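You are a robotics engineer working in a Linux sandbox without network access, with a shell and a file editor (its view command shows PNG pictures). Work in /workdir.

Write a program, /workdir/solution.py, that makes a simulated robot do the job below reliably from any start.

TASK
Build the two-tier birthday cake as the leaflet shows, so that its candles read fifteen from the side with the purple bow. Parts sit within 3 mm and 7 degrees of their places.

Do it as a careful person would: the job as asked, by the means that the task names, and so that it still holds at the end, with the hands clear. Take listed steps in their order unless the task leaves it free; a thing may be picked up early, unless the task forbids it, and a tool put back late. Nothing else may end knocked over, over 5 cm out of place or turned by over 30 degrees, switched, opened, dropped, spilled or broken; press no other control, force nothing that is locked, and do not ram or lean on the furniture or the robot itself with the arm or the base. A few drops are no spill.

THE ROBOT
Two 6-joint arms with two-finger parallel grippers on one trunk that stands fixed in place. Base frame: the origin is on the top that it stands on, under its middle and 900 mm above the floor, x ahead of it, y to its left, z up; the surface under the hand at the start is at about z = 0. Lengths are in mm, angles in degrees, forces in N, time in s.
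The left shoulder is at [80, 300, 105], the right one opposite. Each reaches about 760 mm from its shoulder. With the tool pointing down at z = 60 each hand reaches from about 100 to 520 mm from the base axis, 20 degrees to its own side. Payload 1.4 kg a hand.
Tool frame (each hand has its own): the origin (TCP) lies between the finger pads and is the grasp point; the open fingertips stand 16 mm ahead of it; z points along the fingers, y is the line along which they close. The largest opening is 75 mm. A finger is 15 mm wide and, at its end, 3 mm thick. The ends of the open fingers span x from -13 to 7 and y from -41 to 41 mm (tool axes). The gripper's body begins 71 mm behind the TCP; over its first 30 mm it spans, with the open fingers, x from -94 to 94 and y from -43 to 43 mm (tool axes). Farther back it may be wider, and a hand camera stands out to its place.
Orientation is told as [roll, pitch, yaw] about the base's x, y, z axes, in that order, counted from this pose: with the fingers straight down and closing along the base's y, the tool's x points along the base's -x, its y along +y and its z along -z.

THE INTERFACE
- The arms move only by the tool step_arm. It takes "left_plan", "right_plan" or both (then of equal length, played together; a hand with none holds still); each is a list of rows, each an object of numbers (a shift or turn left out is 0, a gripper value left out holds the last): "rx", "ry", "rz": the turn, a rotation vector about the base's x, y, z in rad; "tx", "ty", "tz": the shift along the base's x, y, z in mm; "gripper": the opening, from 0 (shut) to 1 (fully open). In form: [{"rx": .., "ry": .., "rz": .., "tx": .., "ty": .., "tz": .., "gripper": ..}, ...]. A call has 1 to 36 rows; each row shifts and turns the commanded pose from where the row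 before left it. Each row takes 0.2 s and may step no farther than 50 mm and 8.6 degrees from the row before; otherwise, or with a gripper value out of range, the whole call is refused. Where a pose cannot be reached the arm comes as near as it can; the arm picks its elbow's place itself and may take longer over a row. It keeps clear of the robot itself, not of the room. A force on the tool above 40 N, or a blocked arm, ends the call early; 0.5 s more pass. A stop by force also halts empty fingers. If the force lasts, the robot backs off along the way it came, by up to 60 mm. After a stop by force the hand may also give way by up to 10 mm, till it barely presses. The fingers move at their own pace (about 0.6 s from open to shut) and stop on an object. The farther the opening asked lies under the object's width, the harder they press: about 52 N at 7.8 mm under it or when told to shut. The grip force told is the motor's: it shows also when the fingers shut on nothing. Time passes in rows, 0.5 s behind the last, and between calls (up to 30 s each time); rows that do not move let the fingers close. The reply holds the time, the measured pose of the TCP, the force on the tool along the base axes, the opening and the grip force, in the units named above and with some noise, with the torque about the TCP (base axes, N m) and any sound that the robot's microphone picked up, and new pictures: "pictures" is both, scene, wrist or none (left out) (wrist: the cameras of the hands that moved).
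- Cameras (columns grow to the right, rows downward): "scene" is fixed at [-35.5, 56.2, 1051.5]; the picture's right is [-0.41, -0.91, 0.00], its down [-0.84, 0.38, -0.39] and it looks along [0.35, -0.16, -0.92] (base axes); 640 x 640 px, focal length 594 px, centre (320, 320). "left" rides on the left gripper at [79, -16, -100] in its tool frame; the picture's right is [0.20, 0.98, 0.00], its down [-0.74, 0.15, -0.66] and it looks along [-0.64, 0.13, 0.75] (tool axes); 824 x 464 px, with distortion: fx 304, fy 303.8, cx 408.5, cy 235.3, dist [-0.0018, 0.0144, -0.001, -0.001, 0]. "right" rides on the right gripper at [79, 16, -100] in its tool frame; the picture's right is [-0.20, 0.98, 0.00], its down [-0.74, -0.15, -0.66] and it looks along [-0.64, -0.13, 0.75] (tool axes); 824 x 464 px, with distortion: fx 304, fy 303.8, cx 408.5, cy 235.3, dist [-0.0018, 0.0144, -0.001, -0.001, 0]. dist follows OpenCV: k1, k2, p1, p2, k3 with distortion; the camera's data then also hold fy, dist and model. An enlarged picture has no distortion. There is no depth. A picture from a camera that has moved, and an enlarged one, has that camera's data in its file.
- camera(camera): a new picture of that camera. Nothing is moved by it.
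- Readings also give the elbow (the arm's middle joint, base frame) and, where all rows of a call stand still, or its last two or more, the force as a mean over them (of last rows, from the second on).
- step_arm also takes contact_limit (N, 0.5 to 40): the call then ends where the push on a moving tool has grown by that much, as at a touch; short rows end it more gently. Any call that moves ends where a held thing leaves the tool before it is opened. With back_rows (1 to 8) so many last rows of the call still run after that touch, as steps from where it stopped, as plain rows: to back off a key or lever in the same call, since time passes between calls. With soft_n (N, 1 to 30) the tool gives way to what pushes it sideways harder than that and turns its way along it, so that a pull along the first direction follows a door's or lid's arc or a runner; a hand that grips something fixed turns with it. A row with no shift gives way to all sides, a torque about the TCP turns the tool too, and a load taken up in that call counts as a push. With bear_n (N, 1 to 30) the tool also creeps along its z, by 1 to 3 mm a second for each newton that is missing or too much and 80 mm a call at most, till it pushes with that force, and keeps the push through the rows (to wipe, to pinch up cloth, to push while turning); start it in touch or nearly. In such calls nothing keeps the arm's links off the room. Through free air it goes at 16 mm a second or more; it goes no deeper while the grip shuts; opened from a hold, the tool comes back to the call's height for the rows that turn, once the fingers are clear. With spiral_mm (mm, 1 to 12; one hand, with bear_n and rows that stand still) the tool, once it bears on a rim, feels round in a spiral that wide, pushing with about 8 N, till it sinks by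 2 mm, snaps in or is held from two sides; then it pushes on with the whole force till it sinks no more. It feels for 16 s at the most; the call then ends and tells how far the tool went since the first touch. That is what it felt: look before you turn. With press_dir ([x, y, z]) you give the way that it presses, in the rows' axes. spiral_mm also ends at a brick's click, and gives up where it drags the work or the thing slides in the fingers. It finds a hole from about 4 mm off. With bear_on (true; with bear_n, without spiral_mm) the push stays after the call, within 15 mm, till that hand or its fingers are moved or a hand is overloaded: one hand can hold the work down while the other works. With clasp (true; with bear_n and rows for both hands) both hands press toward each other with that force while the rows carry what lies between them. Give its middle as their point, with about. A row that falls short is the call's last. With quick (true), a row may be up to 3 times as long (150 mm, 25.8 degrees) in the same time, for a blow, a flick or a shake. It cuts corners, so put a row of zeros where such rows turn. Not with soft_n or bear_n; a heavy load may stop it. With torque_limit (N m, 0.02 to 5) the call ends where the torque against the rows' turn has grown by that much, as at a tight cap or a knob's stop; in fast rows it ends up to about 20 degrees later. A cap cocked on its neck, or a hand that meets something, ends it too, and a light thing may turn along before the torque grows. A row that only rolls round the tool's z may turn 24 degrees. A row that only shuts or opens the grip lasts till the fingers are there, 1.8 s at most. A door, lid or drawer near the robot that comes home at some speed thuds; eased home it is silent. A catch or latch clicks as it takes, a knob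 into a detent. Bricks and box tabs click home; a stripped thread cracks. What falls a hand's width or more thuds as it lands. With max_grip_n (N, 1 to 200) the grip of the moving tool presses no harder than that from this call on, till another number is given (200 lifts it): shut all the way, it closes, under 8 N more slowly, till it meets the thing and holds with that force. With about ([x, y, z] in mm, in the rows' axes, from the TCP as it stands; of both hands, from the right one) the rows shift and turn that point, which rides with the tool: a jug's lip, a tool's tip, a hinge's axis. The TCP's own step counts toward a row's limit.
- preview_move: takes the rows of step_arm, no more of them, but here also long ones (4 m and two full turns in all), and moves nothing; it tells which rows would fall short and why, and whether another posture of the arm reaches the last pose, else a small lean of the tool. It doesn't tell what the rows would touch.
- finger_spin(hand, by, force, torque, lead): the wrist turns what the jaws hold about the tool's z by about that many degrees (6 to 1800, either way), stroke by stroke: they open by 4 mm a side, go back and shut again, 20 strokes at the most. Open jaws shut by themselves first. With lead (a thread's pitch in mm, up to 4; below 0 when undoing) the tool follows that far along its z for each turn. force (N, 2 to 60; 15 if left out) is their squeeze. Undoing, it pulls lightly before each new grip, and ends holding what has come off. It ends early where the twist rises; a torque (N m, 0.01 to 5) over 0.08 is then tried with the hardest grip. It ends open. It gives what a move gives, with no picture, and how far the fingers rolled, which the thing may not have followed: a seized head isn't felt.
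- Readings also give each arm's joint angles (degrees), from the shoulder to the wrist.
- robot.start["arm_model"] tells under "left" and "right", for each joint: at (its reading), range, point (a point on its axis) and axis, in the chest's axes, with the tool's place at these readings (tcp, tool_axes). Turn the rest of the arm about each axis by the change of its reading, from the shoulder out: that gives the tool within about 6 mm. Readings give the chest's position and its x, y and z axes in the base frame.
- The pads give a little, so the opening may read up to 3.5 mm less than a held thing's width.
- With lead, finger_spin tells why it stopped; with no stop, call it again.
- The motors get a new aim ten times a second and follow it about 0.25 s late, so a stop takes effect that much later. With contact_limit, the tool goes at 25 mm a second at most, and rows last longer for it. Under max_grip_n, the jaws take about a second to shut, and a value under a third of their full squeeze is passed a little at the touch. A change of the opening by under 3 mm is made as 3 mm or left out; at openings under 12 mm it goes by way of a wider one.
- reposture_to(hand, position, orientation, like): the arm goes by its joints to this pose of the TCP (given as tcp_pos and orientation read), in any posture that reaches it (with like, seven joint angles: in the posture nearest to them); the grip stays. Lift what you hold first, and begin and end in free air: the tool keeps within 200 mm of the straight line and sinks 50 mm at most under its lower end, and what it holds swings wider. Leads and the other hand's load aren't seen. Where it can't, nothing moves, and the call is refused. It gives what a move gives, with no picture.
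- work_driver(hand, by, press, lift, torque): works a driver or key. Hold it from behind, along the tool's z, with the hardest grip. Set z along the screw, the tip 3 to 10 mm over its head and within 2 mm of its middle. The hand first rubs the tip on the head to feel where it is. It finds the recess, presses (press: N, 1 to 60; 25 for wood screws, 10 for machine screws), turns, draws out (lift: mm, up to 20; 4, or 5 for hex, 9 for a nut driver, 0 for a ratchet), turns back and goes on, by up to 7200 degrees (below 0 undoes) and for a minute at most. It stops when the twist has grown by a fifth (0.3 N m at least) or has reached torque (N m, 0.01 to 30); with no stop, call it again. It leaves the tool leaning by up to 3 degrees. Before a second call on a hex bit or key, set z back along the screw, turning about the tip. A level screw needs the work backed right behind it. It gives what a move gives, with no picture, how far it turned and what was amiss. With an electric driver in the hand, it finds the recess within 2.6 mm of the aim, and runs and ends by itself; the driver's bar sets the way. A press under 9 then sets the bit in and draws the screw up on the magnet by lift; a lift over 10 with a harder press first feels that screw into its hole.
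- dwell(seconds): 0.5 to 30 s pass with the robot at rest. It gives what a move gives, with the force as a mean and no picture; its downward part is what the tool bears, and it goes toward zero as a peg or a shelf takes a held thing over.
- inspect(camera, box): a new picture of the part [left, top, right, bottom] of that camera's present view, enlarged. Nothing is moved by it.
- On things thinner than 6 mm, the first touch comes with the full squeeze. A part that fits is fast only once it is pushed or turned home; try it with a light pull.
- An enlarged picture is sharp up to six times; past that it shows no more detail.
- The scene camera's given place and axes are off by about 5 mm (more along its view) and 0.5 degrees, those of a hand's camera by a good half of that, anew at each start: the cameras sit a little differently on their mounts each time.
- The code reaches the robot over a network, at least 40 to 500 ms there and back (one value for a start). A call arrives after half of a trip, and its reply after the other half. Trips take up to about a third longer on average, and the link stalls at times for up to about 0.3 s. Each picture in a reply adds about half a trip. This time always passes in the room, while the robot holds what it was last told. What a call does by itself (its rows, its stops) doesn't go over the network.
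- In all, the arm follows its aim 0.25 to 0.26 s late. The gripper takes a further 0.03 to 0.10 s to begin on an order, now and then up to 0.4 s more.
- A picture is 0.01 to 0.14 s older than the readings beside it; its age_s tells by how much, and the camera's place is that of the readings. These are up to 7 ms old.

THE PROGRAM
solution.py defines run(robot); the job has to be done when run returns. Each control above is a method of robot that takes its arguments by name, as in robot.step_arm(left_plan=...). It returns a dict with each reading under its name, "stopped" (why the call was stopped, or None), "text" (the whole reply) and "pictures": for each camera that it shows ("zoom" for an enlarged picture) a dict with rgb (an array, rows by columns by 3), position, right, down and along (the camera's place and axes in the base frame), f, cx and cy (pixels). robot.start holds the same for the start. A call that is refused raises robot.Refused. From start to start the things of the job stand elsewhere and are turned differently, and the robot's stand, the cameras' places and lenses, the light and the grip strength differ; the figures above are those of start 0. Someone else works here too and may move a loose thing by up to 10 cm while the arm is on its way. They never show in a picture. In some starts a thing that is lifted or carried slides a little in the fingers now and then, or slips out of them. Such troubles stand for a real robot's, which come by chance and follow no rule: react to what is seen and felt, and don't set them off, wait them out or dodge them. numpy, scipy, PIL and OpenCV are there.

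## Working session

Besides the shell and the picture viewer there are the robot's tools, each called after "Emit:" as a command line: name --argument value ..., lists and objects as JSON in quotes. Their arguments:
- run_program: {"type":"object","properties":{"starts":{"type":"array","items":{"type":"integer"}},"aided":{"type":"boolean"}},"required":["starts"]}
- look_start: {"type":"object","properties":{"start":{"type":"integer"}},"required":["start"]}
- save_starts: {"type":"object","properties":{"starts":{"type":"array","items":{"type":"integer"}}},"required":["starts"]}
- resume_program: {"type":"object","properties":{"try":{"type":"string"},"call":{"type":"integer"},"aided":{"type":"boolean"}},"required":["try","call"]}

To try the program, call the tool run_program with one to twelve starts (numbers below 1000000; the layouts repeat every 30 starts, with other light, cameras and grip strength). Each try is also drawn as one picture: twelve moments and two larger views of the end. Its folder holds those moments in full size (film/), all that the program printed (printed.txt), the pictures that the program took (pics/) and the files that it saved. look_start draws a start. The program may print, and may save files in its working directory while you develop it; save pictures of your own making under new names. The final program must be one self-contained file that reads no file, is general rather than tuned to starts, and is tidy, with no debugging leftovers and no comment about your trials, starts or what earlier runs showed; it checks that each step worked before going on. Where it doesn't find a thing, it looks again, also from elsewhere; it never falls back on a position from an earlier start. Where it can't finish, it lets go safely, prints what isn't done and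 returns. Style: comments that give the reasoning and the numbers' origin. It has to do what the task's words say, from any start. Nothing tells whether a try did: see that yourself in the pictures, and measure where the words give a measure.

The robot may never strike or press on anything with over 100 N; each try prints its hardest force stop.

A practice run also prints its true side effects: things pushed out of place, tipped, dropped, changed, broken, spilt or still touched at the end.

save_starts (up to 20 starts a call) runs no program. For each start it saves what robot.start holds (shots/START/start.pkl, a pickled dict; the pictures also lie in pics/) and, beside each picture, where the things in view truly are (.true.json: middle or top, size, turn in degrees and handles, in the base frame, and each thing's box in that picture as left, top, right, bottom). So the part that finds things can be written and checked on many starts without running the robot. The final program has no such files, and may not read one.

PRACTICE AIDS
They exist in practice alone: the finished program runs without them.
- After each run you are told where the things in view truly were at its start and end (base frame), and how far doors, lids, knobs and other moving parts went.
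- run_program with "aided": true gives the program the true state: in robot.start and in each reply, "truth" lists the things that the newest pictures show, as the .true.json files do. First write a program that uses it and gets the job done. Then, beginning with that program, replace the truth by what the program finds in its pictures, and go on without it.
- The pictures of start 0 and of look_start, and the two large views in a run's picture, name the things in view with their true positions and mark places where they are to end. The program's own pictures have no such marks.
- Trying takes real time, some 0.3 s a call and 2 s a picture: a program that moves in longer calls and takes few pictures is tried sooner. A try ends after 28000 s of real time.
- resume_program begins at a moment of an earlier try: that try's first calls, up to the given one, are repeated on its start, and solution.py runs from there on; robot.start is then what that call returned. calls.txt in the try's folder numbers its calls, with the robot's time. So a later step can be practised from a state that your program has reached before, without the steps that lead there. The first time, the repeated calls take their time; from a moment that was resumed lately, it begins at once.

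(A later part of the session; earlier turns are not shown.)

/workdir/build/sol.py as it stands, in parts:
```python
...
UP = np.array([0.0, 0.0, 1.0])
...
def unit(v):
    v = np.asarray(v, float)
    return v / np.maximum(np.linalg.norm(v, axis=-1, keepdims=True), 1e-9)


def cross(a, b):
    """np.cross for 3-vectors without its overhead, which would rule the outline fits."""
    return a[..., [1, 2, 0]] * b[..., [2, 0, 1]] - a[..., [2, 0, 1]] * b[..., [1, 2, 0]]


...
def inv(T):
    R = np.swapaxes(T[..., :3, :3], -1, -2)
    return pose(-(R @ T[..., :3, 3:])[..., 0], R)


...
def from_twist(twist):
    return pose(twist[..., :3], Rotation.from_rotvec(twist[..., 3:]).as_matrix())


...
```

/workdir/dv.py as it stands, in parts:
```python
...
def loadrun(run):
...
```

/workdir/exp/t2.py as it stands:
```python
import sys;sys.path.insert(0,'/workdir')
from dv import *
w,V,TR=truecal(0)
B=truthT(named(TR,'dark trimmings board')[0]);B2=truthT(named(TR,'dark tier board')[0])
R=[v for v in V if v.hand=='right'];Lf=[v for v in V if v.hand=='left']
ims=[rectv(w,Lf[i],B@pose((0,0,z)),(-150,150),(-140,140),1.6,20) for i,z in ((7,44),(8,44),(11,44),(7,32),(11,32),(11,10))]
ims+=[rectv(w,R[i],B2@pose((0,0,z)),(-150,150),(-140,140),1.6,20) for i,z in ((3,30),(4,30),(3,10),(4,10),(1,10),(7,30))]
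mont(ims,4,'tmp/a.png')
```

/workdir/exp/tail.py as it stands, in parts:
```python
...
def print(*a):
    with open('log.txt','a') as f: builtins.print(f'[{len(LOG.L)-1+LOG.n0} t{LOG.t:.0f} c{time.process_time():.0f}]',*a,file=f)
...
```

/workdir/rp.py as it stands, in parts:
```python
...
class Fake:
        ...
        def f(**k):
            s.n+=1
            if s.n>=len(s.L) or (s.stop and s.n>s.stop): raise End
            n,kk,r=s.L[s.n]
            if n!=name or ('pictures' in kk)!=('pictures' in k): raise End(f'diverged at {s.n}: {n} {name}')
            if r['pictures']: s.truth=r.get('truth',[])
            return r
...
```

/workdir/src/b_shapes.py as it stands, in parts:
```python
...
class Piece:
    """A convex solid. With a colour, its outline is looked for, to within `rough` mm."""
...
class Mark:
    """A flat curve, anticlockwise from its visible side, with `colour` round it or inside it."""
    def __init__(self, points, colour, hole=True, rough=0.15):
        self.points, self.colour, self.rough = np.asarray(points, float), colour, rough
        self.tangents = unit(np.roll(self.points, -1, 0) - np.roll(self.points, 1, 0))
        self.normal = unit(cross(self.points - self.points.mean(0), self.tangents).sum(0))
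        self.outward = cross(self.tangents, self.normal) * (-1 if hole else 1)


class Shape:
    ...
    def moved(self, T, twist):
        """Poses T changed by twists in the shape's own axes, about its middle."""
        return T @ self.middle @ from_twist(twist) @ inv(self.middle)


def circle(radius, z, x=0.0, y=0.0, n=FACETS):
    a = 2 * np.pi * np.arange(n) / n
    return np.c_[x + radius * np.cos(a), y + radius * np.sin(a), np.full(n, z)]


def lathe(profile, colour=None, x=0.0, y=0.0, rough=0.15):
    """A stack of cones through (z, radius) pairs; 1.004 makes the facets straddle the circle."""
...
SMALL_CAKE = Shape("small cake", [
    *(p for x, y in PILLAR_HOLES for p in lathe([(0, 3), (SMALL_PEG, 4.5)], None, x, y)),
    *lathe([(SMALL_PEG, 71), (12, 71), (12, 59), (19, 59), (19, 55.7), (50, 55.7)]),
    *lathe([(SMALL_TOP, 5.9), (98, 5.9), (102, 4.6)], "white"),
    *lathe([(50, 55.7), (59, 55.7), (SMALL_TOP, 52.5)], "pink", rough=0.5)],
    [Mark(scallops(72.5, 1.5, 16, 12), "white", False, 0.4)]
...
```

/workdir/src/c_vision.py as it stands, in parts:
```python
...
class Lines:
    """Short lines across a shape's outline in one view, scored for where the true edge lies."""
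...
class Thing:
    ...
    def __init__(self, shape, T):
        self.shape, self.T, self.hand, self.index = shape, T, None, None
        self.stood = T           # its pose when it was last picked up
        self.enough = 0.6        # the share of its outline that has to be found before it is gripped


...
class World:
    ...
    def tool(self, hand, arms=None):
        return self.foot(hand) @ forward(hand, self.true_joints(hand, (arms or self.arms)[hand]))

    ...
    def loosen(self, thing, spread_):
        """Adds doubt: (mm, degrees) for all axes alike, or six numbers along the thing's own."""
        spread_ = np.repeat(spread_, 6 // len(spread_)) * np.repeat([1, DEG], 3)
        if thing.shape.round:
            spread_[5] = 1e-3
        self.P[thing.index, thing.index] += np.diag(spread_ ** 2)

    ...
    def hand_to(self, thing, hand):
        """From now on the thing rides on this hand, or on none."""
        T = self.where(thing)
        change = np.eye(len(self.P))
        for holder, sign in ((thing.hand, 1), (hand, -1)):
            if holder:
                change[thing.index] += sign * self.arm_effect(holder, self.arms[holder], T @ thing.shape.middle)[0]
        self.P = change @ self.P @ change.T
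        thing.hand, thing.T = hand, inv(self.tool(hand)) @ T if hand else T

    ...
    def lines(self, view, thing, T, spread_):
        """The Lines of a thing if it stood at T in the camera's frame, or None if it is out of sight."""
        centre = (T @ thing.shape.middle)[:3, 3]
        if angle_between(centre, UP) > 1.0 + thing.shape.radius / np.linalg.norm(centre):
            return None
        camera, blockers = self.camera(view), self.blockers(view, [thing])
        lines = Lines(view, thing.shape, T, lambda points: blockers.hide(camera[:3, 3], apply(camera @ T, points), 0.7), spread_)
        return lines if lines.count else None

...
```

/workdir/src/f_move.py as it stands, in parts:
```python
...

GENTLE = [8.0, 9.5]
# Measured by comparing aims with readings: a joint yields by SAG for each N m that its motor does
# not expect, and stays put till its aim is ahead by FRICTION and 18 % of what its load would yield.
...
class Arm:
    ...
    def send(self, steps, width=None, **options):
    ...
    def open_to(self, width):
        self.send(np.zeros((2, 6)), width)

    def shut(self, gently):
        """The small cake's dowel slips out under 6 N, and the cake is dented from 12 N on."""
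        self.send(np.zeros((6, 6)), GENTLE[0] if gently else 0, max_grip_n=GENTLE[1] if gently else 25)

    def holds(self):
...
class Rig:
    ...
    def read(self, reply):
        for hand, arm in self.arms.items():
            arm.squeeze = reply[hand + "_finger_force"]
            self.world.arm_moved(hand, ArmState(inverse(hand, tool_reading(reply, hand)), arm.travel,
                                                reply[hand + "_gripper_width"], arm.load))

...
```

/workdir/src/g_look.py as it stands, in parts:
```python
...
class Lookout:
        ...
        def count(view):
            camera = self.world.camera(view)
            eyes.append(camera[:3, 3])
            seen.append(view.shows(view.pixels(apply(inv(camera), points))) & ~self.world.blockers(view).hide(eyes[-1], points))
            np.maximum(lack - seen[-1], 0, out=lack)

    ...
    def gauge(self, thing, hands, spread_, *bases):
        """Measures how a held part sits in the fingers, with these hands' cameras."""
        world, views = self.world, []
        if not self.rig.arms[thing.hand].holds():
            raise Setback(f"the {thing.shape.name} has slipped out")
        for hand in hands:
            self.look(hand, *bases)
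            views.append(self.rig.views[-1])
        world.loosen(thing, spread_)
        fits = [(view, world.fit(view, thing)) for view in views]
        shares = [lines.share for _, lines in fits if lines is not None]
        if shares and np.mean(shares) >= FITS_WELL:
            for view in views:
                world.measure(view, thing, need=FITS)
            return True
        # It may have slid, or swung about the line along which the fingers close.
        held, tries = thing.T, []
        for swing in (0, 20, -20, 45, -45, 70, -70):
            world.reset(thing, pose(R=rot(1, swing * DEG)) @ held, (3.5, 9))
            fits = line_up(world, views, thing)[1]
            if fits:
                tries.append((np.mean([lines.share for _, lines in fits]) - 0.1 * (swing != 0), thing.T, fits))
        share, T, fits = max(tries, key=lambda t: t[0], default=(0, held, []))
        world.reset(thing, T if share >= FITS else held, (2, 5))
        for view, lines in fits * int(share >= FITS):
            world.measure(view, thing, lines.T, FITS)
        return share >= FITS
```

```bash
cd /workdir; cat src/e_take.py; sed -n '/^class Space/,$p' src/e_plan.py
```

```text
# ---------------------------------------------------------------- grips

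MASS = {SMALL_CAKE: 0.46, PILLAR: 0.02, CROWN: 0.03, **dict.fromkeys([*ROSES.values(), *CANDLES.values()], 0.01)}
# How deep a part sinks into its seat.
SINKS = {SMALL_CAKE: SMALL_PEG, PILLAR: 32, CROWN: 40,
         **dict.fromkeys(ROSES.values(), 24), **dict.fromkeys(CANDLES.values(), CANDLE_PEG)}
ALL_ROUND = np.arange(0, 360, 10)
# Where a shape is gripped: height on its axis, width there, turns about the axis, and a cost.
STATIONS = {
    PILLAR: [(89, 24, ALL_ROUND, 0), (68, 18, ALL_ROUND, 0), (56, 18, ALL_ROUND, 0.2), (16, 14, ALL_ROUND, 1)],
    SMALL_CAKE: [(85, 12, ALL_ROUND, 0)],
    CROWN: [(52, 31, ALL_ROUND, 0.5), (62, 36, ALL_ROUND, 1), (24, 19.2, ALL_ROUND, 0), (10, 19.2, ALL_ROUND, 0.5)],
    **dict.fromkeys(ROSES.values(), [(35, 30, ALL_ROUND, 0), (10, 5.1, ALL_ROUND, 1)]),
    CANDLES["candle 1"]: [(z, 12, (90, 270), cost) for z, cost in ((30, 0.5), (42, 0), (55, 0.3))]
    + [(37, 9.4, (0, 180), 1.5), (8, 3.6, (90, 270), 2)],
    CANDLES["candle 5"]: [(z, 12, (90, 270), cost) for z, cost in ((27, 0.5), (42, 0), (57, 0.3))]
    + [(32, 27, (0, 180), 1.5), (8, 3.6, (90, 270), 2)]}
SPARE = 14           # by so much the fingers open wider than the part: twice the hand's error, on each side
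LET_GO = 7           # and by so much to let go of it
BACK = 35            # the straight way in and out: the fingertips' 16 mm and the widest part's half
HANDOVER_COST = 4.0  # about that of a grip with 2 mm of room: a hand-over is one more thing that may fail


class Grips:
    """All ways to grip a shape. T[kind, spin] are the tool's poses in the shape's frame.

    Only a round shape has more than one spin: it may be put down at another than it was taken.
    """

    def __init__(self, T, width, cost):
        self.T, self.width, self.cost = np.array(T), np.array(width, float), np.array(cost, float)

    @staticmethod
    @functools.cache
    def of(shape, bold=False):
        """bold: a rose's head is nearly a ball, so the fingers may also close on it askew."""
        rows = []
        for (height, width, spins, cost), lean, back, skew in itertools.product(
                STATIONS[shape], range(-170, 181, 10), (2, 10), (0, -20, 20, -40, 40, -60, 60)):
            if skew and not (bold and shape in ROSES.values() and width > 10 and back > 2 and 30 <= abs(lean) <= 150):
                continue
            turn = rot(2, np.array(spins) * DEG) @ rot(1, lean * DEG) @ TOOL_DOWN @ rot(2, skew * DEG)
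            T = pose((0, 0, height), turn) @ pose((1.5, 0, -back))
            # The fingers must shut on this station first, and pass the rest of the shape on their way in.
            shut = shape.solids.gap(*hand_spheres("left", T[0], width)).min()
            way_in = T[0] @ pose(np.outer(range(0, -BACK, -7), UP))
            if shut > -0.8 and shape.solids.gap(*hand_spheres("left", way_in, width + SPARE)).min() > 3:
                # The small cake hangs safest where its dowel lies along the fingers.
                cost += back / 16 + abs(skew) / 20 + (lean / 25) ** 2 * (shape is SMALL_CAKE)
                rows += [(T, width, cost)] if shape.round else [(t[None], width, cost) for t in T]
        return Grips(*zip(*rows))

    @classmethod
    def present(cls, thing, width):
        """The grip that a part is held with. The holes' play lets it go in leaning by 3 degrees."""
        spins = rot(2, ALL_ROUND * DEG if thing.shape.round else np.zeros(1))
        leans = [np.eye(3)] + [rot(2, a) @ rot(0, 3 * DEG) @ rot(2, -a) for a in np.arange(0, 360, 60) * DEG]
        return cls([pose(R=lean @ spins) @ inv(thing.T) for lean in leans], [width] * 7, [0] + [1] * 6)


def tightness(gap):
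    """The cost of a gap: nothing at 12 mm, 4 at 2 mm and 10 where it grazes."""
    return np.where(gap > GRAZE, 4 * ((12 - np.clip(gap, GRAZE, 12)) / 10) ** 3, np.inf)


def stance_cost(space, tool, width, spare, rises):
    """The cost of tool poses (..., 4, 4) that are entered along the fingers and left upward, or the reverse."""
    shape, tool = tool.shape[:-2], tool.reshape(-1, 4, 4)
    width, alive, cost = np.broadcast_to(width, shape).ravel(), np.arange(len(tool)), np.full(len(tool), np.inf)
    gap, room = np.full(len(tool), 12.0), np.full(len(tool), 14 * DEG)
    for back, rise in [(0, 0), (BACK, 0), (BACK / 2, 0)] + [(0, rise) for rise in rises]:
        q = space.joints(shifted(tool[alive] @ pose((0, 0, -back)), rise * UP))
        gap[alive] = np.minimum(gap[alive], space.gap(q, width[alive] + spare * (rise == 0), 12))
        room[alive] = np.minimum(room[alive], joint_room(q))
        alive = alive[gap[alive] > GRAZE]
    cost[alive] = (tightness(gap) + 5 * (1 - room / (14 * DEG)) ** 2)[alive]
    return cost.reshape(shape)


def lift_height(shape, T):
    """How far a part is lifted straight up: a standing one may stick in a hole as deep as its peg."""
    return 18 + SINKS[shape] * (T[2, 2] > 0.9)


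def pick_costs(world, hand, thing, grips, T, without=()):
    """The cost of each grip for lifting a part from pose T, or for laying it there."""
    space, rise = Space(world, hand, [thing, *without], []), lift_height(thing.shape, T)
    return stance_cost(space, T @ grips.T, grips.width[:, None], SPARE, (rise / 2, rise)) + grips.cost[:, None]


def place_costs(world, hand, shape, grips, seat, extra=()):
    """The cost of each grip for lowering a part into its seat."""
    space = Space(world, hand, [t for t in world.things if t.hand], list(extra))
    space.load, tool, depth = MASS[shape], seat @ grips.T, SINKS[shape]
    # A push along the fingers is steadiest, and the camera sees the peg best from the side.
    eye = unit(apply(tool, CAMERA[hand][None, :3, 3])[..., 0, :] - seat[:3, 3])
    return (stance_cost(space, tool, grips.width[:, None], LET_GO, (depth / 2 + 4, depth + 18))
            + 1.2 * (1 + tool[..., 2, 2]) + np.abs(eye[..., 2]) ** 4 + grips.cost[:, None])


def crowding(hand, tools, widths, other, width, spare):
    """The cost of a hand's grips on a part that the other hand has with the grip `other`."""
    solids = Solids.join([gripper_solids(OTHER[hand], width + wider).at(other @ pose((0, 0, -back)))
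                          for wider, back in ((0, 0), (spare, 0), (spare, 20))])
    gap = np.full(tools.shape[:2], 14.0)
    for back in (0, 15, 30):
        alive = np.nonzero(gap > 2)
        spheres = hand_spheres(hand, tools[alive] @ pose((0, 0, -back)), widths[alive[0]])
        gap[alive] = np.minimum(gap[alive], solids.gap(*spheres, 14).min(-1))
    # Both arms' errors add up here, so the gap counts as 2 mm less.
    return tightness(np.where(gap > 2, gap - 2, -np.inf))


def ways_on(world, shape, grips, seat):
    """Yields the cost of getting a part to its seat, for each hand and each kind of grip.

    At first without a hand-over, then with one more allowed each time.
    """
    costs = {hand: place_costs(world, hand, shape, grips, seat).min(1) for hand in HANDS}
    yield costs
    for _ in range(0 if shape is SMALL_CAKE else 3):
        before, costs = costs, dict(costs)
        for hand in HANDS:
            left = before[OTHER[hand]].copy()
            for _ in range(10):
                k = left.argmin()
                if left[k] == np.inf:
                    break
                shared = crowding(hand, grips.T, grips.width + LET_GO, grips.T[k, 0], grips.width[k], SPARE).min(1)
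                costs[hand] = np.minimum(costs[hand], left[k] + HANDOVER_COST + shared + grips.cost)
                # Grips much like this one would tell nothing new.
                left[np.linalg.norm(apply(grips.T[:, 0], [(0, 0, 0), (0, 0, -40), (0, 30, 0)])
                                    - apply(grips.T[k, 0], [(0, 0, 0), (0, 0, -40), (0, 30, 0)]), axis=-1).max(1) < 19] = np.inf
        yield costs


class Plan:
    """The next thing to do with a part: which hand is to grip it how, and where it is to be then."""

    def __init__(self, cost=np.inf, thing=None, hand=None, grip=None, width=None, at=None):
        self.cost, self.thing, self.hand, self.grip, self.width, self.at = cost, thing, hand, grip, width, at


def cheapest(plans):
    return min(plans, key=lambda plan: plan.cost, default=Plan())


def best_grip(thing, hand, grips, costs, at=None):
    kind, spin = np.unravel_index(costs.argmin(), costs.shape)
    return Plan(costs[kind, spin], thing, hand, grips.T[kind, spin], grips.width[kind], at)


def plan_pick(world, things, seat, bold=False):
    """The best part and grip to begin the way to a seat with.

    bold: with grips askew too, and nudging other loose parts that lie in the fingers' way.
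    """
    shape, best = things[0].shape, Plan()
    grips = Grips.of(shape, bold)
    picks = {(thing, hand): pick_costs(world, hand, thing, grips, thing.T) for thing in things for hand in HANDS}
    if bold:
        light = [t for t in world.things if t.shape in MASS and t.shape is not SMALL_CAKE and t.T[2, 3] < BIG_TOP / 2]
        picks = {(thing, hand): np.minimum(costs, pick_costs(world, hand, thing, grips, thing.T, light) + 8)
                 for (thing, hand), costs in picks.items()}
    least = min(costs.min() for costs in picks.values())
    for count, onward in enumerate(ways_on(world, shape, grips, seat)):
        best = cheapest(best_grip(thing, hand, grips, costs + onward[hand][:, None]) for (thing, hand), costs in picks.items())
        if best.cost <= least + min(costs.min() for costs in onward.values()) + (count + 1) * (HANDOVER_COST + 1):
            break
    if shape is not SMALL_CAKE:
        return best
    # The small cake is too heavy to hand over, but it fits its stand at each quarter turn.
    for quarters in (1, 2, 3):
        turned = things[0].T @ pose(R=rot(2, quarters * np.pi / 2))
        there = {hand: pick_costs(world, hand, things[0], grips, turned) for hand in HANDS}
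        then = HANDOVER_COST + min((there[hand] + onward[hand][:, None]).min() for hand in HANDS)
        best = cheapest([best] + [best_grip(things[0], hand, grips, picks[things[0], hand] + there[hand] + then, turned)
                                  for hand in HANDS])
    return best


def plan_meeting(world, thing, grips, onward):
    """Where the hands best meet, and how the other one takes the part, given its costs from there on."""
    giver, taker, rng, best = thing.hand, OTHER[thing.hand], world.rng, Plan()
    given, width = inv(thing.T), world.arms[giver].width + 2
    kinds = np.flatnonzero(np.isfinite(onward))
    costs = (crowding(taker, grips.T[kinds], grips.width[kinds] + SPARE, given, width, LET_GO)
             + onward[kinds, None] + HANDOVER_COST)
    # The hands meet over the table's middle, in one of many random poses that suit both arms.
    spaces = {hand: Space(world, hand, [thing], []) for hand in HANDS}
    meetings = pose(rng.uniform((180, -260, 110), (430, 260, 380), (6000, 3)), Rotation.random(6000, random_state=rng).as_matrix())
    q = spaces[giver].joints(meetings @ given)
    meetings = meetings[(joint_room(q) > 8 * DEG) & (Space(world, giver, others=[]).gap(q, width) > MARGIN)]
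    for k in np.argsort((costs + rng.uniform(0, 0.7, costs.shape)).ravel())[:60]:
        kind, spin = kinds[k // costs.shape[1]], k % costs.shape[1]
        cost, grip, wide = costs.ravel()[k], grips.T[kind, spin], grips.width[kind]
        if cost >= best.cost:
            continue
        at = meetings[joint_room(spaces[taker].joints(meetings @ grip)) > 8 * DEG][:40]
        extra = (stance_cost(spaces[giver], at @ given, width, LET_GO, ()) + at[:, 2, 3] / 300
                 + stance_cost(spaces[taker], at @ grip, wide, SPARE, ()))
        for i in np.argsort(extra)[:3]:
            if cost + extra[i] < best.cost:
                arm = world.arm_solids(giver, ArmState(spaces[giver].joints(at[i] @ given), 0, width))
                if Space(world, taker, [thing], [arm]).gap(spaces[taker].joints(at[i, None] @ grip), wide)[0] > 1:
                    best = Plan(cost + extra[i], thing, taker, grip, wide, at[i])
    return best


def plan_held(world, thing, seat):
    """What to do with a held part: the grip as it is to stand on the seat, or a hand-over."""
    held, grips = Grips.present(thing, world.arms[thing.hand].width + 2), Grips.of(thing.shape)
    best = best_grip(thing, thing.hand, held, place_costs(world, thing.hand, thing.shape, held, seat))
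    if thing.shape is not SMALL_CAKE and best.cost > 2 * HANDOVER_COST:
        for count, onward in enumerate(ways_on(world, thing.shape, grips, seat)):
            best = cheapest([best, plan_meeting(world, thing, grips, onward[OTHER[thing.hand]])])
            if best.cost < (count + 4) * HANDOVER_COST:
                break
    return best


def resting_place(world, thing):
    """A pose just above a free spot of the table, at which the hand can let a part go; or None."""
    hand, rng, count = thing.hand, world.rng, 600
    turns = rot(2, rng.uniform(0, 2 * np.pi, count)) @ rot(1, rng.uniform(0, 1.2, count)) @ rot(2, rng.uniform(0, 2 * np.pi, count))
    T = pose(rng.uniform((200, -450, 0), (500, 450, 0), (count, 3)), turns @ TOOL_DOWN @ thing.T[:3, :3])
    T[:, 2, 3] = 3 - apply(T, thing.shape.corners)[..., 2].min(1)
    space, middle = Space(world, hand, [thing], []), (T @ thing.shape.middle)[:, :3, 3]
    cost = (stance_cost(space, T @ inv(thing.T), world.arms[hand].width, SPARE, (20, 40)) + middle[:, 2] / 5
            + tightness(space.solids.gap(middle, thing.shape.radius + 10)))
    return T[cost.argmin()] if cost.min() < np.inf else None
class Space:
    """What one arm, with what it holds, has to keep clear of."""

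    def __init__(self, world, hand, without=(), others=None):
        """others: the solids of the other arm, if it is not to be taken as it stands."""
        self.world, self.hand = world, hand
        held = [t for t in world.things if t.hand == hand]
        self.load = sum(MASS[t.shape] for t in held)
        self.held = np.vstack([np.zeros((0, 3))] + [apply(t.T, t.shape.skin) for t in held if t not in without])
        if others is None:
            others = [world.arm_solids(OTHER[hand], world.arms[OTHER[hand]])]
        self.solids = Solids.join([ROOM] + world.solids(list(without) + held) + others)

    def joints(self, tool):
        return self.world.readings_for(self.hand, tool, self.load)

    def gap(self, q, width, far=MARGIN + 5.0):
        """The least gap at readings q (n, 6); minus infinity where a joint is at its limit."""
        gaps, inside = np.full(len(q), -np.inf), joint_room(q) > 2 * DEG
        if not inside.any():
            return gaps
        tool, points = self.world.chain_at(self.hand, q[inside], self.load)
        middles, radii = hand_spheres(self.hand, tool, np.broadcast_to(width, len(q))[inside])
        middles, radii = np.hstack([middles, apply(tool, self.held)]), np.r_[radii, np.ones(len(self.held))]
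        # The hand against the arm's own foot and upper arm.
        own = np.hstack([points[:, :1] * (1, 1, 0.3), points[:, :1], (ALONG_LINKS @ points)[:, :3]])
        near = np.linalg.norm(middles[:, ::2, None] - own[:, None], axis=-1) - radii[::2, None] - LINK_RADIUS
        middles, radii = np.hstack([middles, ALONG_LINKS @ points]), np.r_[radii, np.full(len(ALONG_LINKS), LINK_RADIUS)]
        gaps[inside] = np.minimum(np.minimum(self.solids.gap(middles, radii, far), middles[..., 2] - radii).min(1),
                                  near.min((1, 2)))
        # A posture at which a move has failed counts as an obstacle some 8 degrees wide.
        for failed in self.world.shunned[self.hand]:
            gaps = np.minimum(gaps, 100 * (np.linalg.norm((q - failed) * TRAVEL_COST, axis=1) - 8 * DEG))
        return gaps


def route(space, width, start, goal, joints=lambda q: q, weights=TRAVEL_COST, lift=None):
    """Clear straight legs between two states, by a lazily tested roadmap; None if there are none.

    The states are joint readings, unless `joints` makes readings of them. Detours are sought
    toward the state `lift`.
    """
    rng, ends = space.world.rng, np.array([start, goal])
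    lift = np.r_[(start[0] + goal[0]) / 2, HOME[1:]] if lift is None else lift
    tight = np.minimum(space.gap(joints(ends), width), MARGIN)
    if tight[1] < GRAZE:
        return None
    tight[0] = max(tight[0], -30)

    def is_clear(states):
        # Near its ends a route may be as tight as they are.
        away = np.linalg.norm((states[:, None] - ends) * weights, axis=-1)
        return space.gap(joints(states), width) > np.minimum(MARGIN, (tight - 2 + 50 * away).min(1))

    nodes, lengths, tested = ends, np.zeros((0, 0)), set()
    for _ in range(6):
        every = np.linalg.norm((nodes[:, None] - nodes) * weights, axis=-1) + 0.15
        every[:len(lengths), :len(lengths)] = lengths
        lengths = every
        for _ in range(60):
            before, path = csgraph.dijkstra(lengths, indices=0, return_predecessors=True)[1], [1]
            while path[0] > 0:
                path.insert(0, before[path[0]])
            if path[0] < 0:
                break
            for a, b in zip(path, path[1:]):
                if (a, b) not in tested and not is_clear(np.linspace(nodes[a], nodes[b], int(lengths[a, b] / 0.04) + 2)).all():
                    lengths[a, b] = lengths[b, a] = 0
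                    break
                tested.add((a, b))
            else:
                return [joints(np.linspace(nodes[a], nodes[b], 60)) for a, b in zip(path, path[1:])]
        more = start + (goal - start) * np.clip(rng.uniform(-0.5, 1.5, (120, 1)), 0, 1)
        size = rng.uniform(0.15, 1, (120, 1))
        more += (lift - more) * size * rng.uniform(0, 1, more.shape) + 0.2 * size * rng.standard_normal(more.shape) / weights
        nodes = np.vstack([nodes, more[is_clear(more)][:25]])
    return None


def level_route(space, width, start, goal):
    """A route between two tool poses that turns the held thing about the vertical alone."""
    def joints(states):
        return space.joints(pose(states[:, :3], rot(2, states[:, 3]) @ start[:3, :3]))

    turn = goal[:3, :3] @ start[:3, :3].T
    turn = np.arctan2(turn[1, 0], turn[0, 0])
    for turn in (turn, turn - 2 * np.pi * np.sign(turn)):
        a, b = np.r_[start[:3, 3], 0], np.r_[goal[:3, 3], turn]
        legs = route(space, width, a, b, joints, np.array([1 / 350] * 3 + [0.4]), np.r_[(a + b)[:2] / 2, b[2] + 30, turn / 2])
        if legs and np.abs(np.diff(np.vstack(legs), axis=0)).max() < 30 * DEG:
            return legs
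    return None


def viewpoint(space, points, seen_from=(), distance=(190, 300), rise=(20, 60), blockers=None, facing=None):
    """Readings from which the hand's camera sees most of the points, and from a new side.

    Gives a few, the best first. facing: the points' normals, if they lie on a surface.
    """
    world, hand, rng, count = space.world, space.hand, space.world.rng, 4000
    middle, high, around = points.mean(0), rng.uniform(*rise, count) * DEG, rng.uniform(0, 2 * np.pi, count)
    outward = np.c_[np.cos(high) * np.cos(around), np.cos(high) * np.sin(around), np.sin(high)]
    away = rng.uniform(*distance, count)
    # The fingers fill the picture's lower middle, so the points go into its upper half.
    R = (frame(-outward, -UP) @ rot(2, rng.normal(0, 1.0, count)) @ rot(0, -rng.uniform(5, 22, count) * DEG)
         @ rot(1, rng.uniform(-25, 25, count) * DEG))
    cameras = pose(middle + outward * away[:, None], R)
    q = space.joints(cameras @ inv(world.mount(hand)))
    cost = away / distance[0] + 0.35 * np.linalg.norm((q - world.arms[hand].q) * TRAVEL_COST, axis=1)
    for eye in seen_from:
        cost += 2 * np.abs(outward @ unit(eye - middle)) ** 3
    usable = np.flatnonzero(joint_room(q) > 6 * DEG)
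    usable = usable[np.argsort(cost[usable])[:400]]
    usable = usable[space.gap(q[usable], world.arms[hand].width) > MARGIN]
    usable = np.r_[usable[:30], rng.permutation(usable[30:])[:40]]
    own = gripper_solids(hand, world.arms[hand].width, False).at(inv(world.mount(hand)))
    for k in usable:
        eye, local = cameras[k, :3, 3], apply(inv(cameras[k]), points)
        shown = ((np.abs(local[:, :2]) < local[:, 2:] * (1.2, 0.68)).all(1) & ~own.hide(np.zeros(3), local, 2)
                 & ~(blockers or space.solids).hide(eye, points, 1))
        cost[k] += 8 * (1 - np.mean(shown * (1 if facing is None else (facing * unit(eye - points)).sum(1) > 0.25)))
    return q[usable[np.argsort(cost[usable])[:4]]]
```

```bash
cd /workdir; sed -n '/^def unrest/,$p' src/d_find.py; cat exp/tail.py; cat tmp/t2.py; cat lg.py
```

```text
def unrest(shape, T, supports):
    """By how many mm, beyond the models' roughness, a shape at poses T floats or sinks in."""
    corners = apply(T, shape.corners[::max(1, len(shape.corners) // 30)])
    gap = corners[..., 2].min(-1)
    return np.maximum(-gap - 3, 0) + np.maximum(np.minimum(gap, supports.gap(corners, 0).min(-1)) - 4, 0)


def guesses(world, votes, shape, blob, likely):
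    """A few unlike poses near a blob at which the shape's colours lie inside it and not round it."""
    supports = Solids.join(world.solids())

    def merit(T):
        return (sum(votes.contrast(colour, T, *points) for colour, points in shape.samples.items()) / len(shape.samples)
                - 0.01 * unrest(shape, T, supports))

    turns = frame(spread(80), (0.36, 0.48, 0.8))
    if not shape.round:
        turns = np.concatenate([turns[::3] @ rot(2, a) for a in np.arange(0, 360, 45) * DEG])
    heights = next(iter(shape.samples.values()))[0][:, 2]
    anchors = np.arange(0, np.ptp(heights) - 10, 16)
    anchors += (heights.min() + heights.max()) / 2 - anchors.mean()
    tries = np.concatenate([pose(blob, np.concatenate([likely, turns])) @ pose((0, 0, -z)) for z in anchors])
    merits = merit(tries) + np.tile(np.r_[np.full(len(likely), 0.1), np.zeros(len(turns))], len(anchors))
    best, found = merits.max(), []
    while len(found) < 3 and merits.max() > max(0.1, best - 0.2):
        T = tries[merits.argmax()]
        apart = angle_between(tries[:, :3, 2], T[:3, 2])
        merits[np.maximum(apart, angle_between(tries[:, :3, 0], T[:3, 0]) * (not shape.round)) < 50 * DEG] = 0
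        for size in (1, 0.7, 0.4):
            twists = world.rng.standard_normal((80, 6)) * size * np.r_[3, 3, 5, 10 * DEG, 10 * DEG, 15 * DEG]
            near = np.concatenate([T[None], shape.moved(T, twists)])
            near_merits = merit(near)
            T = near[near_merits.argmax()]
        found.append((near_merits.max(), T))
    # A plain rod looks much the same from both ends.
    if found and shape.round and len(shape.samples) == 1:
        found.append((found[0][0] - 0.05, shape.moved(found[0][1], np.array([0, 0, 0, np.pi, 0, 0]))))
    return found


def line_up(world, views, thing):
    """Moves a roughly known thing onto its outlines in several views at once; learns nothing yet.

    Gives the share of its outline that is found there, and the fit in each view.
    """
    ranked = []
    for view in views:
        T, _, spread_ = world.seen_from(view, thing)
        lines = world.lines(view, thing, T, spread_)
        if lines is not None:
            ranked.append((lines.count / lines.whole / np.linalg.norm(T[:3, 3]), view, lines))
    ranked = sorted(ranked, key=lambda r: -r[0])[:6]
    if not ranked:
        return 0, []
    doubt = world.P[thing.index, thing.index].copy()
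    thing.T = thing.shape.moved(thing.T, search([r[2] for r in ranked], np.zeros(6), doubt, world.rng))
    sets = [world.lines(view, thing, world.seen_from(view, thing)[0], doubt / 9) for _, view, _ in ranked]
    thing.T = thing.shape.moved(thing.T, search([s for s in sets if s is not None], np.zeros(6), doubt / 9, world.rng))
    world.reset(thing, thing.T, (0.7, 1.5))
    fits = [(view, lines) for _, view, _ in ranked for lines in [world.fit(view, thing)] if lines is not None]
    world.P[thing.index, thing.index] = doubt
    # As with the votes, a doubting half view is added.
    return sum(lines.share for _, lines in fits) / (len(fits) + 0.5), fits


TABLE = (70, -660, 6), (740, 580, 100)      # the box in which loose things can lie within reach


def is_free(solids, shape, T):
    """Whether a shape's top part lies clear of the solids: its lower end may stick in a hole."""
    return (solids.gap(apply(T, next(iter(shape.samples.values()))[0]), 0) < 0).mean() < 0.35


def find_parts(world, views, wanted, low, high, likely, ghosts=()):
    """Looks for these shapes in a box and adds those that it finds, one for each entry at most.

    likely: the turns that a part most likely has. ghosts: points where a close look found none.
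    """
    colours = {shape: next(iter(shape.samples)) for shape in wanted}
    blobs, added = Votes(world, views).blobs(list(set(colours.values())), low, high, 6, 20), []
    for colour in dict.fromkeys(colours.values()):
        shapes = [shape for shape in wanted if colours[shape] == colour]
        votes, known, found, sure = Votes(world, views), Solids.join(world.solids()), [], []
        for blob in blobs[colour][:8 + 3 * len(shapes)]:
            if len(sure) == len(shapes) or Solids.join([known] + sure).gap(blob[None], 0)[0] < 2:
                continue
            here = []
            for shape in dict.fromkeys(shapes):
                for merit, T in guesses(world, votes, shape, blob, likely):
                    thing = world.add(shape, T, (3, 8))
                    share = line_up(world, views, thing)[0]
                    world.remove(thing)
                    here.append((share + merit / 2 - 0.02 * unrest(shape, thing.T, known), shape, thing.T))
            found += here
            sure += [shape.solids.at(T) for score, shape, T in sorted(here, key=lambda f: -f[0])[:1]
                     if score > 0.95 and is_free(Solids.join([known] + sure), shape, T)]
        for score, shape, T in sorted(found, key=lambda f: -f[0]):
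            doubted = any(np.linalg.norm((T @ shape.middle)[:3, 3] - ghost) < 25 for ghost in ghosts)
            if score > (0.95 if doubted else 0.6) and shape in shapes and is_free(Solids.join(world.solids()), shape, T):
                shapes.remove(shape)
                added.append(world.add(shape, T, (2, 5)))
                added[-1].score = score
    return added


# ======================================================== development tail
import os, pickle, time, traceback, builtins, sys
NAMES={'pillar':'white cake pillar','red rose':'red rose pick','yellow rose':'yellow rose pick','crown':'gold crown topper','candle 1':'purple one candle','candle 5':'purple five candle','small cake':'small pink cake','large cake':'large pink cake'}
np.set_printoptions(linewidth=200,suppress=True,precision=2)
class Log:
    def __init__(s,robot): s.r=robot;s.start=robot.start;s.Refused=robot.Refused;s.L=[('start',{},s.slim(robot.start))];s.t=robot.start['time'];s.n0=0;s.truth=[]
    def slim(s,r): return dict(r,pictures={c:{k:v for k,v in p.items() if k!='rgb'} for c,p in r['pictures'].items()})
    def __getattr__(s,n):
        if n.startswith('__'): raise AttributeError(n)
        def f(**k):
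            r=getattr(s.r,n)(**k);s.L.append((n,k,s.slim(r)));s.t=r.get('time',s.t)
            if r['pictures']: s.truth=r.get('truth',[]);s.npic=s.__dict__.get('npic',0)+1
            return r
        return f
LOG=None
def print(*a):
    with open('log.txt','a') as f: builtins.print(f'[{len(LOG.L)-1+LOG.n0} t{LOG.t:.0f} c{time.process_time():.0f}]',*a,file=f)
SHAPES={x.name:x for x in (BIG_CAKE,LEAFLET,*BOARDS.values(),*STATIONS,BOTTLE,BOTTLE_CAP)}
CLASSES={c.__name__:c for c in (Job,Lookout,Place,Rig,Arm,World,Thing,View,ArmState,Plan,Solids,Lines)}
class Pk(pickle.Pickler):
    def persistent_id(s,o):
        if isinstance(o,Shape): return 'S'+o.name
        if isinstance(o,Log): return 'R'
        if isinstance(o,type) and CLASSES.get(o.__name__) is o: return 'C'+o.__name__
class Un(pickle.Unpickler):
    def persistent_load(s,p): return SHAPES[p[1:]] if p[0]=='S' else CLASSES[p[1:]] if p[0]=='C' else LOG
def dump(o,f):
    with open(f,'wb') as h: Pk(h).dump(o)
def checkpoint(job):
    n=len(LOG.L)-1+LOG.n0;v=job.rig.views;job.rig.views=v[-2:];dump(job,f'ck{n}.pkl');job.rig.views=v;print('checkpoint',n)
_measure=World.measure
SEEN=[]
def measure(self,view,thing,guess=None,need=0.5):
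    l=_measure(self,view,thing,guess,need)
    if getattr(view,'verbose',False) and thing.shape.name in NAMES:
        T=self.where(thing,view.arms);c=(T@thing.shape.middle)[:3,3];tt=[t for t in getattr(view,'truth',[]) if t['name']==NAMES[thing.shape.name]];e=''
        if tt:
            t=min(tt,key=lambda t:np.linalg.norm(c-t['centre']));e=f"err {(c-t['centre']).round(1)} tilt {np.arccos(min(1,T[2,2]))/DEG:.0f}/{t['tilt']}"
        if l is not None and (thing.shape is not BIG_CAKE or l.share<.65):
            print('  see',view.hand[0],thing.shape.name,thing.hand or '',f'{l.share:.2f} n{l.count}/{l.whole} s{l.surprise:.1f}',(l.twist*[1,1,1,57,57,57]).round(1),e)
            if thing.shape is not BIG_CAKE and l.share<.75: save_crop(view,l)
    return l
def save_crop(view,l,size=200):
    lo=l.pixels.min(0);hi=l.pixels.max(0);c=(lo+hi)/2;w=(hi-lo).max()*.65+14;s=size/(2*w)
    M=np.array([[s,0,size/2-s*c[0]],[0,s,size/2-s*c[1]]]);im=cv2.warpAffine(view.rgb,M,(size,size),flags=cv2.INTER_CUBIC)
    for p,t in zip(l.pixels,l.trust):
        a=M@np.r_[p,1];cv2.circle(im,(int(a[0]*16),int(a[1]*16)),13,(0,255,0) if t>.6 else (255,0,255),-1,cv2.LINE_AA,4)
    os.makedirs('crops',exist_ok=True);cv2.imwrite(f'crops/{len(LOG.L)-1+LOG.n0:04d}_{len(os.listdir("crops")):03d}_{view.hand[0]}_{l.share*100:.0f}.jpg',im[...,::-1])
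World.measure=measure
_look=Lookout.look
def look(self,hand,*things):
    p=self.rig.picture
    def picture(h):
        v=p(h);v.verbose=True;v.truth=LOG.truth;return v
    self.rig.picture=picture
    try: return _look(self,hand,*things)
    finally: del self.rig.picture
Lookout.look=look
def traced(owner,name,fmt):
    f=getattr(owner,name) if owner else globals()[name]
    def g(*a,**k):
        t=time.process_time();r=f(*a,**k);print(name,fmt(r,*a),f'({time.process_time()-t:.0f}s)');return r
    setattr(owner,name,g) if owner else globals().__setitem__(name,g)
def leanof(T): return f"lean {np.arccos(np.clip(-T[2,2],-1,1))/DEG:.0f}"
def fplan(p,*a): return f"{p.thing.shape.name} {p.hand} cost {p.cost:.1f} w{p.width:.0f} z{p.grip[2,3]:.0f} {leanof(p.grip)} at {None if p.at is None else p.at[:3,3].round()}" if p.hand else 'none'
traced(None,'plan_pick',lambda p,*a:fplan(p)+(f" from {p.thing.T[:3,3].round()} tilt {np.arccos(p.thing.T[2,2])/DEG:.0f}" if p.hand else ''));traced(None,'plan_held',fplan)
traced(Lookout,'find_missing',lambda r,*a:[(t.shape.name,round(t.score,2),(t.T@t.shape.middle)[:3,3].round().astype(int).tolist(),round(np.arccos(np.clip(t.T[2,2],-1,1))/DEG)) for t in r])
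traced(Arm,'shut',lambda r,arm,*a:(arm.state.width,arm.squeeze))
traced(Arm,'poke',lambda r,arm,goal,tip,*a:((apply(arm.tool,tip[None])-apply(goal,tip[None]))[0].round(1),LOG.L[-1][2][arm.hand+'_force']))
traced(Lookout,'gauge',lambda r,*a:r)
_let_go=Job.let_go
def let_go(self,thing):
    print('let go',(inv(self.seat(self.aim))@self.world.where(thing))[:3,3].round(1),LOG.L[-1][2][thing.hand+'_force']);_let_go(self,thing)
Job.let_go=let_go
_sits=Job.sits
def sits(self,place,thing):
    off=inv(self.seat(place)@thing.shape.middle)@self.world.where(thing)@thing.shape.middle;r=_sits(self,place,thing)
    if np.linalg.norm(off[:3,3])<20: print('sits',thing.shape.name,r,off[:3,3].round(1),'tilt %.1f'%(angle_between(off[:3,2],UP)/DEG),'' if thing.shape.round else 'yaw %.1f'%(to_twist(off)[5]/DEG))
    return r
Job.sits=sits
_may=Arm.may_follow
def may(self,path):
    r=_may(self,path)
    if not r: print('refused',self.hand,(self.rig.world.shunned[self.hand][-1]/DEG).round(),LOG.L[-1][2]['text'].split('(')[-1][:80])
    return r
Arm.may_follow=may
_fill=Job.fill
def fill(self,*a):
    checkpoint(self);return _fill(self,*a)
Job.fill=fill
_Sb=Setback.__init__
def sb(self,*a):
    Exception.__init__(self,*a);print('SETBACK',*a)
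Setback.__init__=sb
_run=run
def run(robot):
    global LOG
    LOG=Log(robot)
    try:
        if RESUME:
            LOG.n0=RESUME[1];job=Un(open(f'/workdir/runs/{RESUME[0]}/ck{RESUME[1]}.pkl','rb')).load();print('done',job.build());job.stand_clear()
        else: _run(LOG)
    except Exception: print(traceback.format_exc());builtins.print(traceback.format_exc()[-300:])
    finally:
        pickle.dump(LOG.L,open('log.pkl','wb'))
        t=open('log.txt').read();builtins.print(t.split('\n')[-2][:100],'| setbacks',t.count('SETBACK'))
from rp import *
LOG=None
def worlds():
    for s in SURV:
        w,V,TR=loadw(f'tmp/p{s}.pkl');yield s,w
    for f in sorted(glob.glob('runs/014_*/job.pkl')):
        yield int(f.split('start')[1].split('/')[0]),Un(open(f,'rb')).load().world
if __name__=='__main__':
  for s,w in worlds():
    w.shunned={h:[] for h in HANDS}
    sm=w.named(SMALL_CAKE)[0];big=w.named(BIG_CAKE)[0];seat=big.T@pose((0,0,134));t=time.time()
    for p,(x,y) in zip(w.named(PILLAR),PILLAR_HOLES): p.T=big.T@pose((x,y,48))
    p=plan_pick(w,[sm],seat)
    print(s,big.T[:2,3].round(),round(np.arctan2(big.T[1,0],big.T[0,0])/DEG),p.hand,'%.1f'%p.cost,None if p.hand is None else round(np.arccos(-p.grip[2,2])/DEG),None if p.hand is None else p.grip[:3,3].round(),p.at is not None,'%.0fs'%(time.time()-t))
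# python3 lg.py RUN from to : calls in brief
import sys,pickle,numpy as np
L=pickle.load(open(f'/workdir/runs/{sys.argv[1]}/log.pkl','rb'));n0=int(sys.argv[4]) if len(sys.argv)>4 else 0
for i in range(int(sys.argv[2]),min(int(sys.argv[3])+1,len(L)+n0)):
    n,k,r=L[i-n0];hs=[h for h in('left','right') if h+'_plan' in k] or [k.get('hand','left')];h=hs[0]
    rows=k.get(h+'_plan',[]);o={a:b for a,b in k.items() if not a.endswith('_plan')}
    s=np.array([[x.get(c,0) for c in('tx','ty','tz')] for x in rows]).reshape(-1,3).sum(0).round(1)
    print(i,f"t{r.get('time')}",h[0],len(rows),s,'g',[round(x['gripper']*75,1) for x in rows if 'gripper' in x],o,'->',r.get(h+'_tcp_pos'),'F',r.get(h+'_force'),'w',r.get(h+'_gripper_width'),r.get(h+'_finger_force'),r['stopped'] or '',' '.join(l for l in r['text'].split('\n') if not l.startswith(('left_','right_','time','chest')))[:260])
```

```bash
cd /workdir; ls runs | sed 's/_start.*//' | uniq -c | tr '\n' ' '; sed -n '/^def likeness/,/^def outline/p' src/c_vision.py | head -50
```

```text
      1 003       3 004       2 005       1 006      12 007       1 008       1 009       4 010       4 011      10 012      12 013      12 014      12 015      12 016 def likeness(rgb, colour):
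    """How well white-balanced pixels fit a colour, from 0 to 1."""
    r, g, b = (np.log(rgb[..., k] + 6) for k in range(3))
    fit = 1
    for x, (low, high, width) in zip((r - g, b - g, g), COLOURS[colour]):
        fit = fit * np.clip(0.5 + np.minimum(x - low, high - x) / (2 * width), 0, 1)
    return fit


class View:
    """One picture of a hand camera, with the state of both arms when it was taken."""

    def __init__(self, hand, picture, arms):
        self.hand, self.arms = hand, arms
        self.rgb = np.ascontiguousarray(picture["rgb"][..., :3])
        self.f = np.float32([picture["f"], picture.get("fy", picture["f"])])
        self.centre = np.float32([picture["cx"], picture["cy"]]) - 0.5
        self.dist = np.float32(picture.get("dist", np.zeros(5)))
        self.size = np.array(self.rgb.shape[1::-1])
        # Steel, tiles and walls fill most of any picture and are grey: they show the colour cast.
        sample = self.rgb[::6, ::6].reshape(-1, 3).astype(np.float32) + 1
        grey = sample[(sample.min(1) > 50) & (sample.max(1) < 235) & (sample.max(1) < 1.3 * sample.min(1))]
        self.cast = np.median(grey / grey[:, 1:2], axis=0) if len(grey) > 200 else np.ones(3, np.float32)

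    def pixels(self, points):
        """Pixels of points given in the camera's frame; those behind it land far outside."""
        depth = np.maximum(points[..., 2], 1e-3)
        x, y = np.clip(points[..., 0] / depth, -3, 3), np.clip(points[..., 1] / depth, -3, 3)
        k1, k2, p1, p2, k3 = self.dist
        r2 = x * x + y * y
        radial = 1 + r2 * (k1 + r2 * (k2 + r2 * k3))
        return np.stack([x * radial + 2 * p1 * x * y + p2 * (r2 + 2 * x * x),
                         y * radial + p1 * (r2 + 2 * y * y) + 2 * p2 * x * y], -1) * self.f + self.centre

    def rays(self, pixels):
        K = np.array([[self.f[0], 0, self.centre[0]], [0, self.f[1], self.centre[1]], [0, 0, 1]])
        flat = cv2.undistortPoints(np.asarray(pixels, float).reshape(-1, 1, 2), K, self.dist).reshape(-1, 2)
        return np.c_[flat, np.ones(len(flat))]

    def shows(self, pixels, margin=3):
        inside = (pixels > margin) & (pixels < self.size - 1 - margin)
        return inside[..., 0] & inside[..., 1]

    def colours(self, pixels):
        """White-balanced colours at a 2-dimensional array of pixels."""
        return cv2.remap(self.rgb, pixels.astype(np.float32), None, cv2.INTER_LINEAR,
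                         borderMode=cv2.BORDER_REPLICATE).astype(np.float32) / self.cast


def outline(shape, eye, step):
```

```bash
cd /workdir; python3 - <<'E'
import re
def sub(f,a,b,n=1):
    s=open(f).read();assert s.count(a)>=1,(f,a);open(f,'w').write(s.replace(a,b) if n==0 else s.replace(a,b,n))
sub('src/b_shapes.py','''        return T @ self.middle @ from_twist(twist) @ inv(self.middle)
''','''        return T @ self.middle @ from_twist(twist) @ inv(self.middle)

    def squeezed(self, direction, ratio):
        """The shape squeezed to `ratio` of its width in a level direction; it bulges by 2 % across that."""
        along, across = unit(direction * (1, 1, 0)), unit(cross(direction, UP))
        M = np.eye(3) + (ratio - 1) * np.outer(along, along) + 0.02 * np.outer(across, across)
        return Shape(self.name, [Piece(p.corners @ M, p.colour, p.rough) for p in self.pieces],
                     [Mark(m.points @ M, m.colour, m.hole, m.rough) for m in self.marks])
''')
sub('src/b_shapes.py','self.points, self.colour, self.rough = np.asarray(points, float), colour, rough\n        self.tangents','self.points, self.colour, self.hole, self.rough = np.asarray(points, float), colour, hole, rough\n        self.tangents')
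sub('src/c_vision.py','''        self.stood = T ''','''        self.looks = shape       # the shape that it shows: a soft thing gives in a grip
        self.stood = T ''')
sub('src/c_vision.py','lines = Lines(view, thing.shape, T,','lines = Lines(view, thing.looks, T,')
sub('src/c_vision.py','thing.hand, thing.T = hand, inv(self.tool(hand)) @ T if hand else T','thing.hand, thing.T, thing.looks = hand, inv(self.tool(hand)) @ T if hand else T, thing.shape')
sub('src/g_look.py','''        world.loosen(thing, spread_)
        fits =''','''        if thing.shape is SMALL_CAKE:
            # The whole cake narrows by as much as its 12 mm dowel does between the fingers.
            thing.looks = SMALL_CAKE.squeezed(thing.T[1, :3], min(world.arms[thing.hand].width / 12 + 0.02, 1))
        world.loosen(thing, spread_)
        fits =''')
sub('src/f_move.py','GENTLE = [8.0, 9.5]\n','')
sub('src/f_move.py','''        """The small cake's dowel slips out under 6 N, and the cake is dented from 12 N on."""
        self.send(np.zeros((6, 6)), GENTLE[0] if gently else 0, max_grip_n=GENTLE[1] if gently else 25)
''','''        """Grips. The small cake needs 4.5 N on its dowel, which is then 10 mm thick, and is dented from 7 N on.

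        The limit on the force is passed at the touch, so the fingers come from close by, slowly, and
        are sent no farther than the cake bears. They then hold with two thirds of the last limit.
        """
        if not gently:
            return self.send(np.zeros((6, 6)), 0, max_grip_n=25)
        self.open_to(15.5)
        for width, limit in ((8.7, 7), (None, 9.5)):
            self.send(np.zeros((2, 6)), width, max_grip_n=limit)
            self.rig.read(self.rig.robot.dwell(seconds=2.5))
''')
sub('src/d_find.py','''        for score, shape, T in sorted(found, key=lambda f: -f[0]):
''','''        # A "5" looks much the same upside down, so of two good fits the one with a likely turn comes first.
        for score, shape, T in sorted(found, key=lambda f: -f[0] - 0.2 * (np.abs(likely - f[2][:3, :3]).max((1, 2)).min() < 0.4)):
''')
E
grep -n "Lines(" src/*.py; python3 build.py; python3 - <<'E'
from rp import *
t=time.time();s=SMALL_CAKE.squeezed(np.array([.3,.9,.1]),.82);print(time.time()-t,s.middle[:3,3],s.radius,SMALL_CAKE.radius)
L=loadrun('016_start81')
for n,k,r in L[36:42]: print(n,{a:b for a,b in k.items() if 'plan' not in a},r['text'][-300:] if 'reach' in r['text'] else '')
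E
tail -12 runs/016_start81/log.txt | cut -c1-200
```

```text
src/c_vision.py:396:        lines = Lines(view, thing.looks, T, lambda points: blockers.hide(camera[:3, 3], apply(camera @ T, points), 0.7), spread_)
0.0076751708984375 [ 0.  0. 51.] 84.4333152086475 83.24907600688432
step_arm {'pictures': 'wrist'} 
step_arm {} 
step_arm {'pictures': 'wrist'} 
step_arm {} nd out of reach, approached as far as the arm can: row 2 (row 2: joint 4 at its end (1 is at the shoulder); short by 7.0 mm and 3.0 degrees)
right joints allow a turn about the tool's z of: [0.0, -20.0]
chest position: [0.2, 0.1, 105.1]
chest axes: [[1.0, 0.0, 0.0], [0.0, 1.0, 0.0], [0.0, 0.0, 1.0]]
reposture_to {'hand': 'right', 'position': [115.5, -163.6, 495.1], 'orientation': [76.2, 31.9, -67.9], 'like': [-16.6, -49.4, 0.0, 70.9, 85.1, 45.1, 110.8]} 
    visit(hand, q)
    ~~~~~^^^^^^^^^
  File "solution.py", line 1864, in visit
    arm.follow(arm.path_along([np.linspace(arm.state.q, q, 60)]), width)
    ~~~~~~~~~~^^^^^^^^^^^^^^^^^^^^^^^^^^^^^^^^^^^^^^^^^^^^^^^^^^^^^^^^^^
  File "solution.py", line 1674, in follow
    self.send(np.vstack([np.repeat(steps / parts[:, None], parts, axis=0), np.zeros((rest, 6))]), width)
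    ~~~~~~~~~^^^^^^^^^^^^^^^^^^^^^^^^^^^^^^^^^^^^^^^^^^^^^^^^^^^^^^^^^^^^^^^^^^^^^^^^^^^^^^^^^^^^^^^^^^^
  File "solution.py", line 1647, in send
    raise Setback(f"the {self.hand} arm stopped: {reply['stopped'] or 'out of reach'}")
<run_path>.Setback: the right arm stopped: out of reach
```

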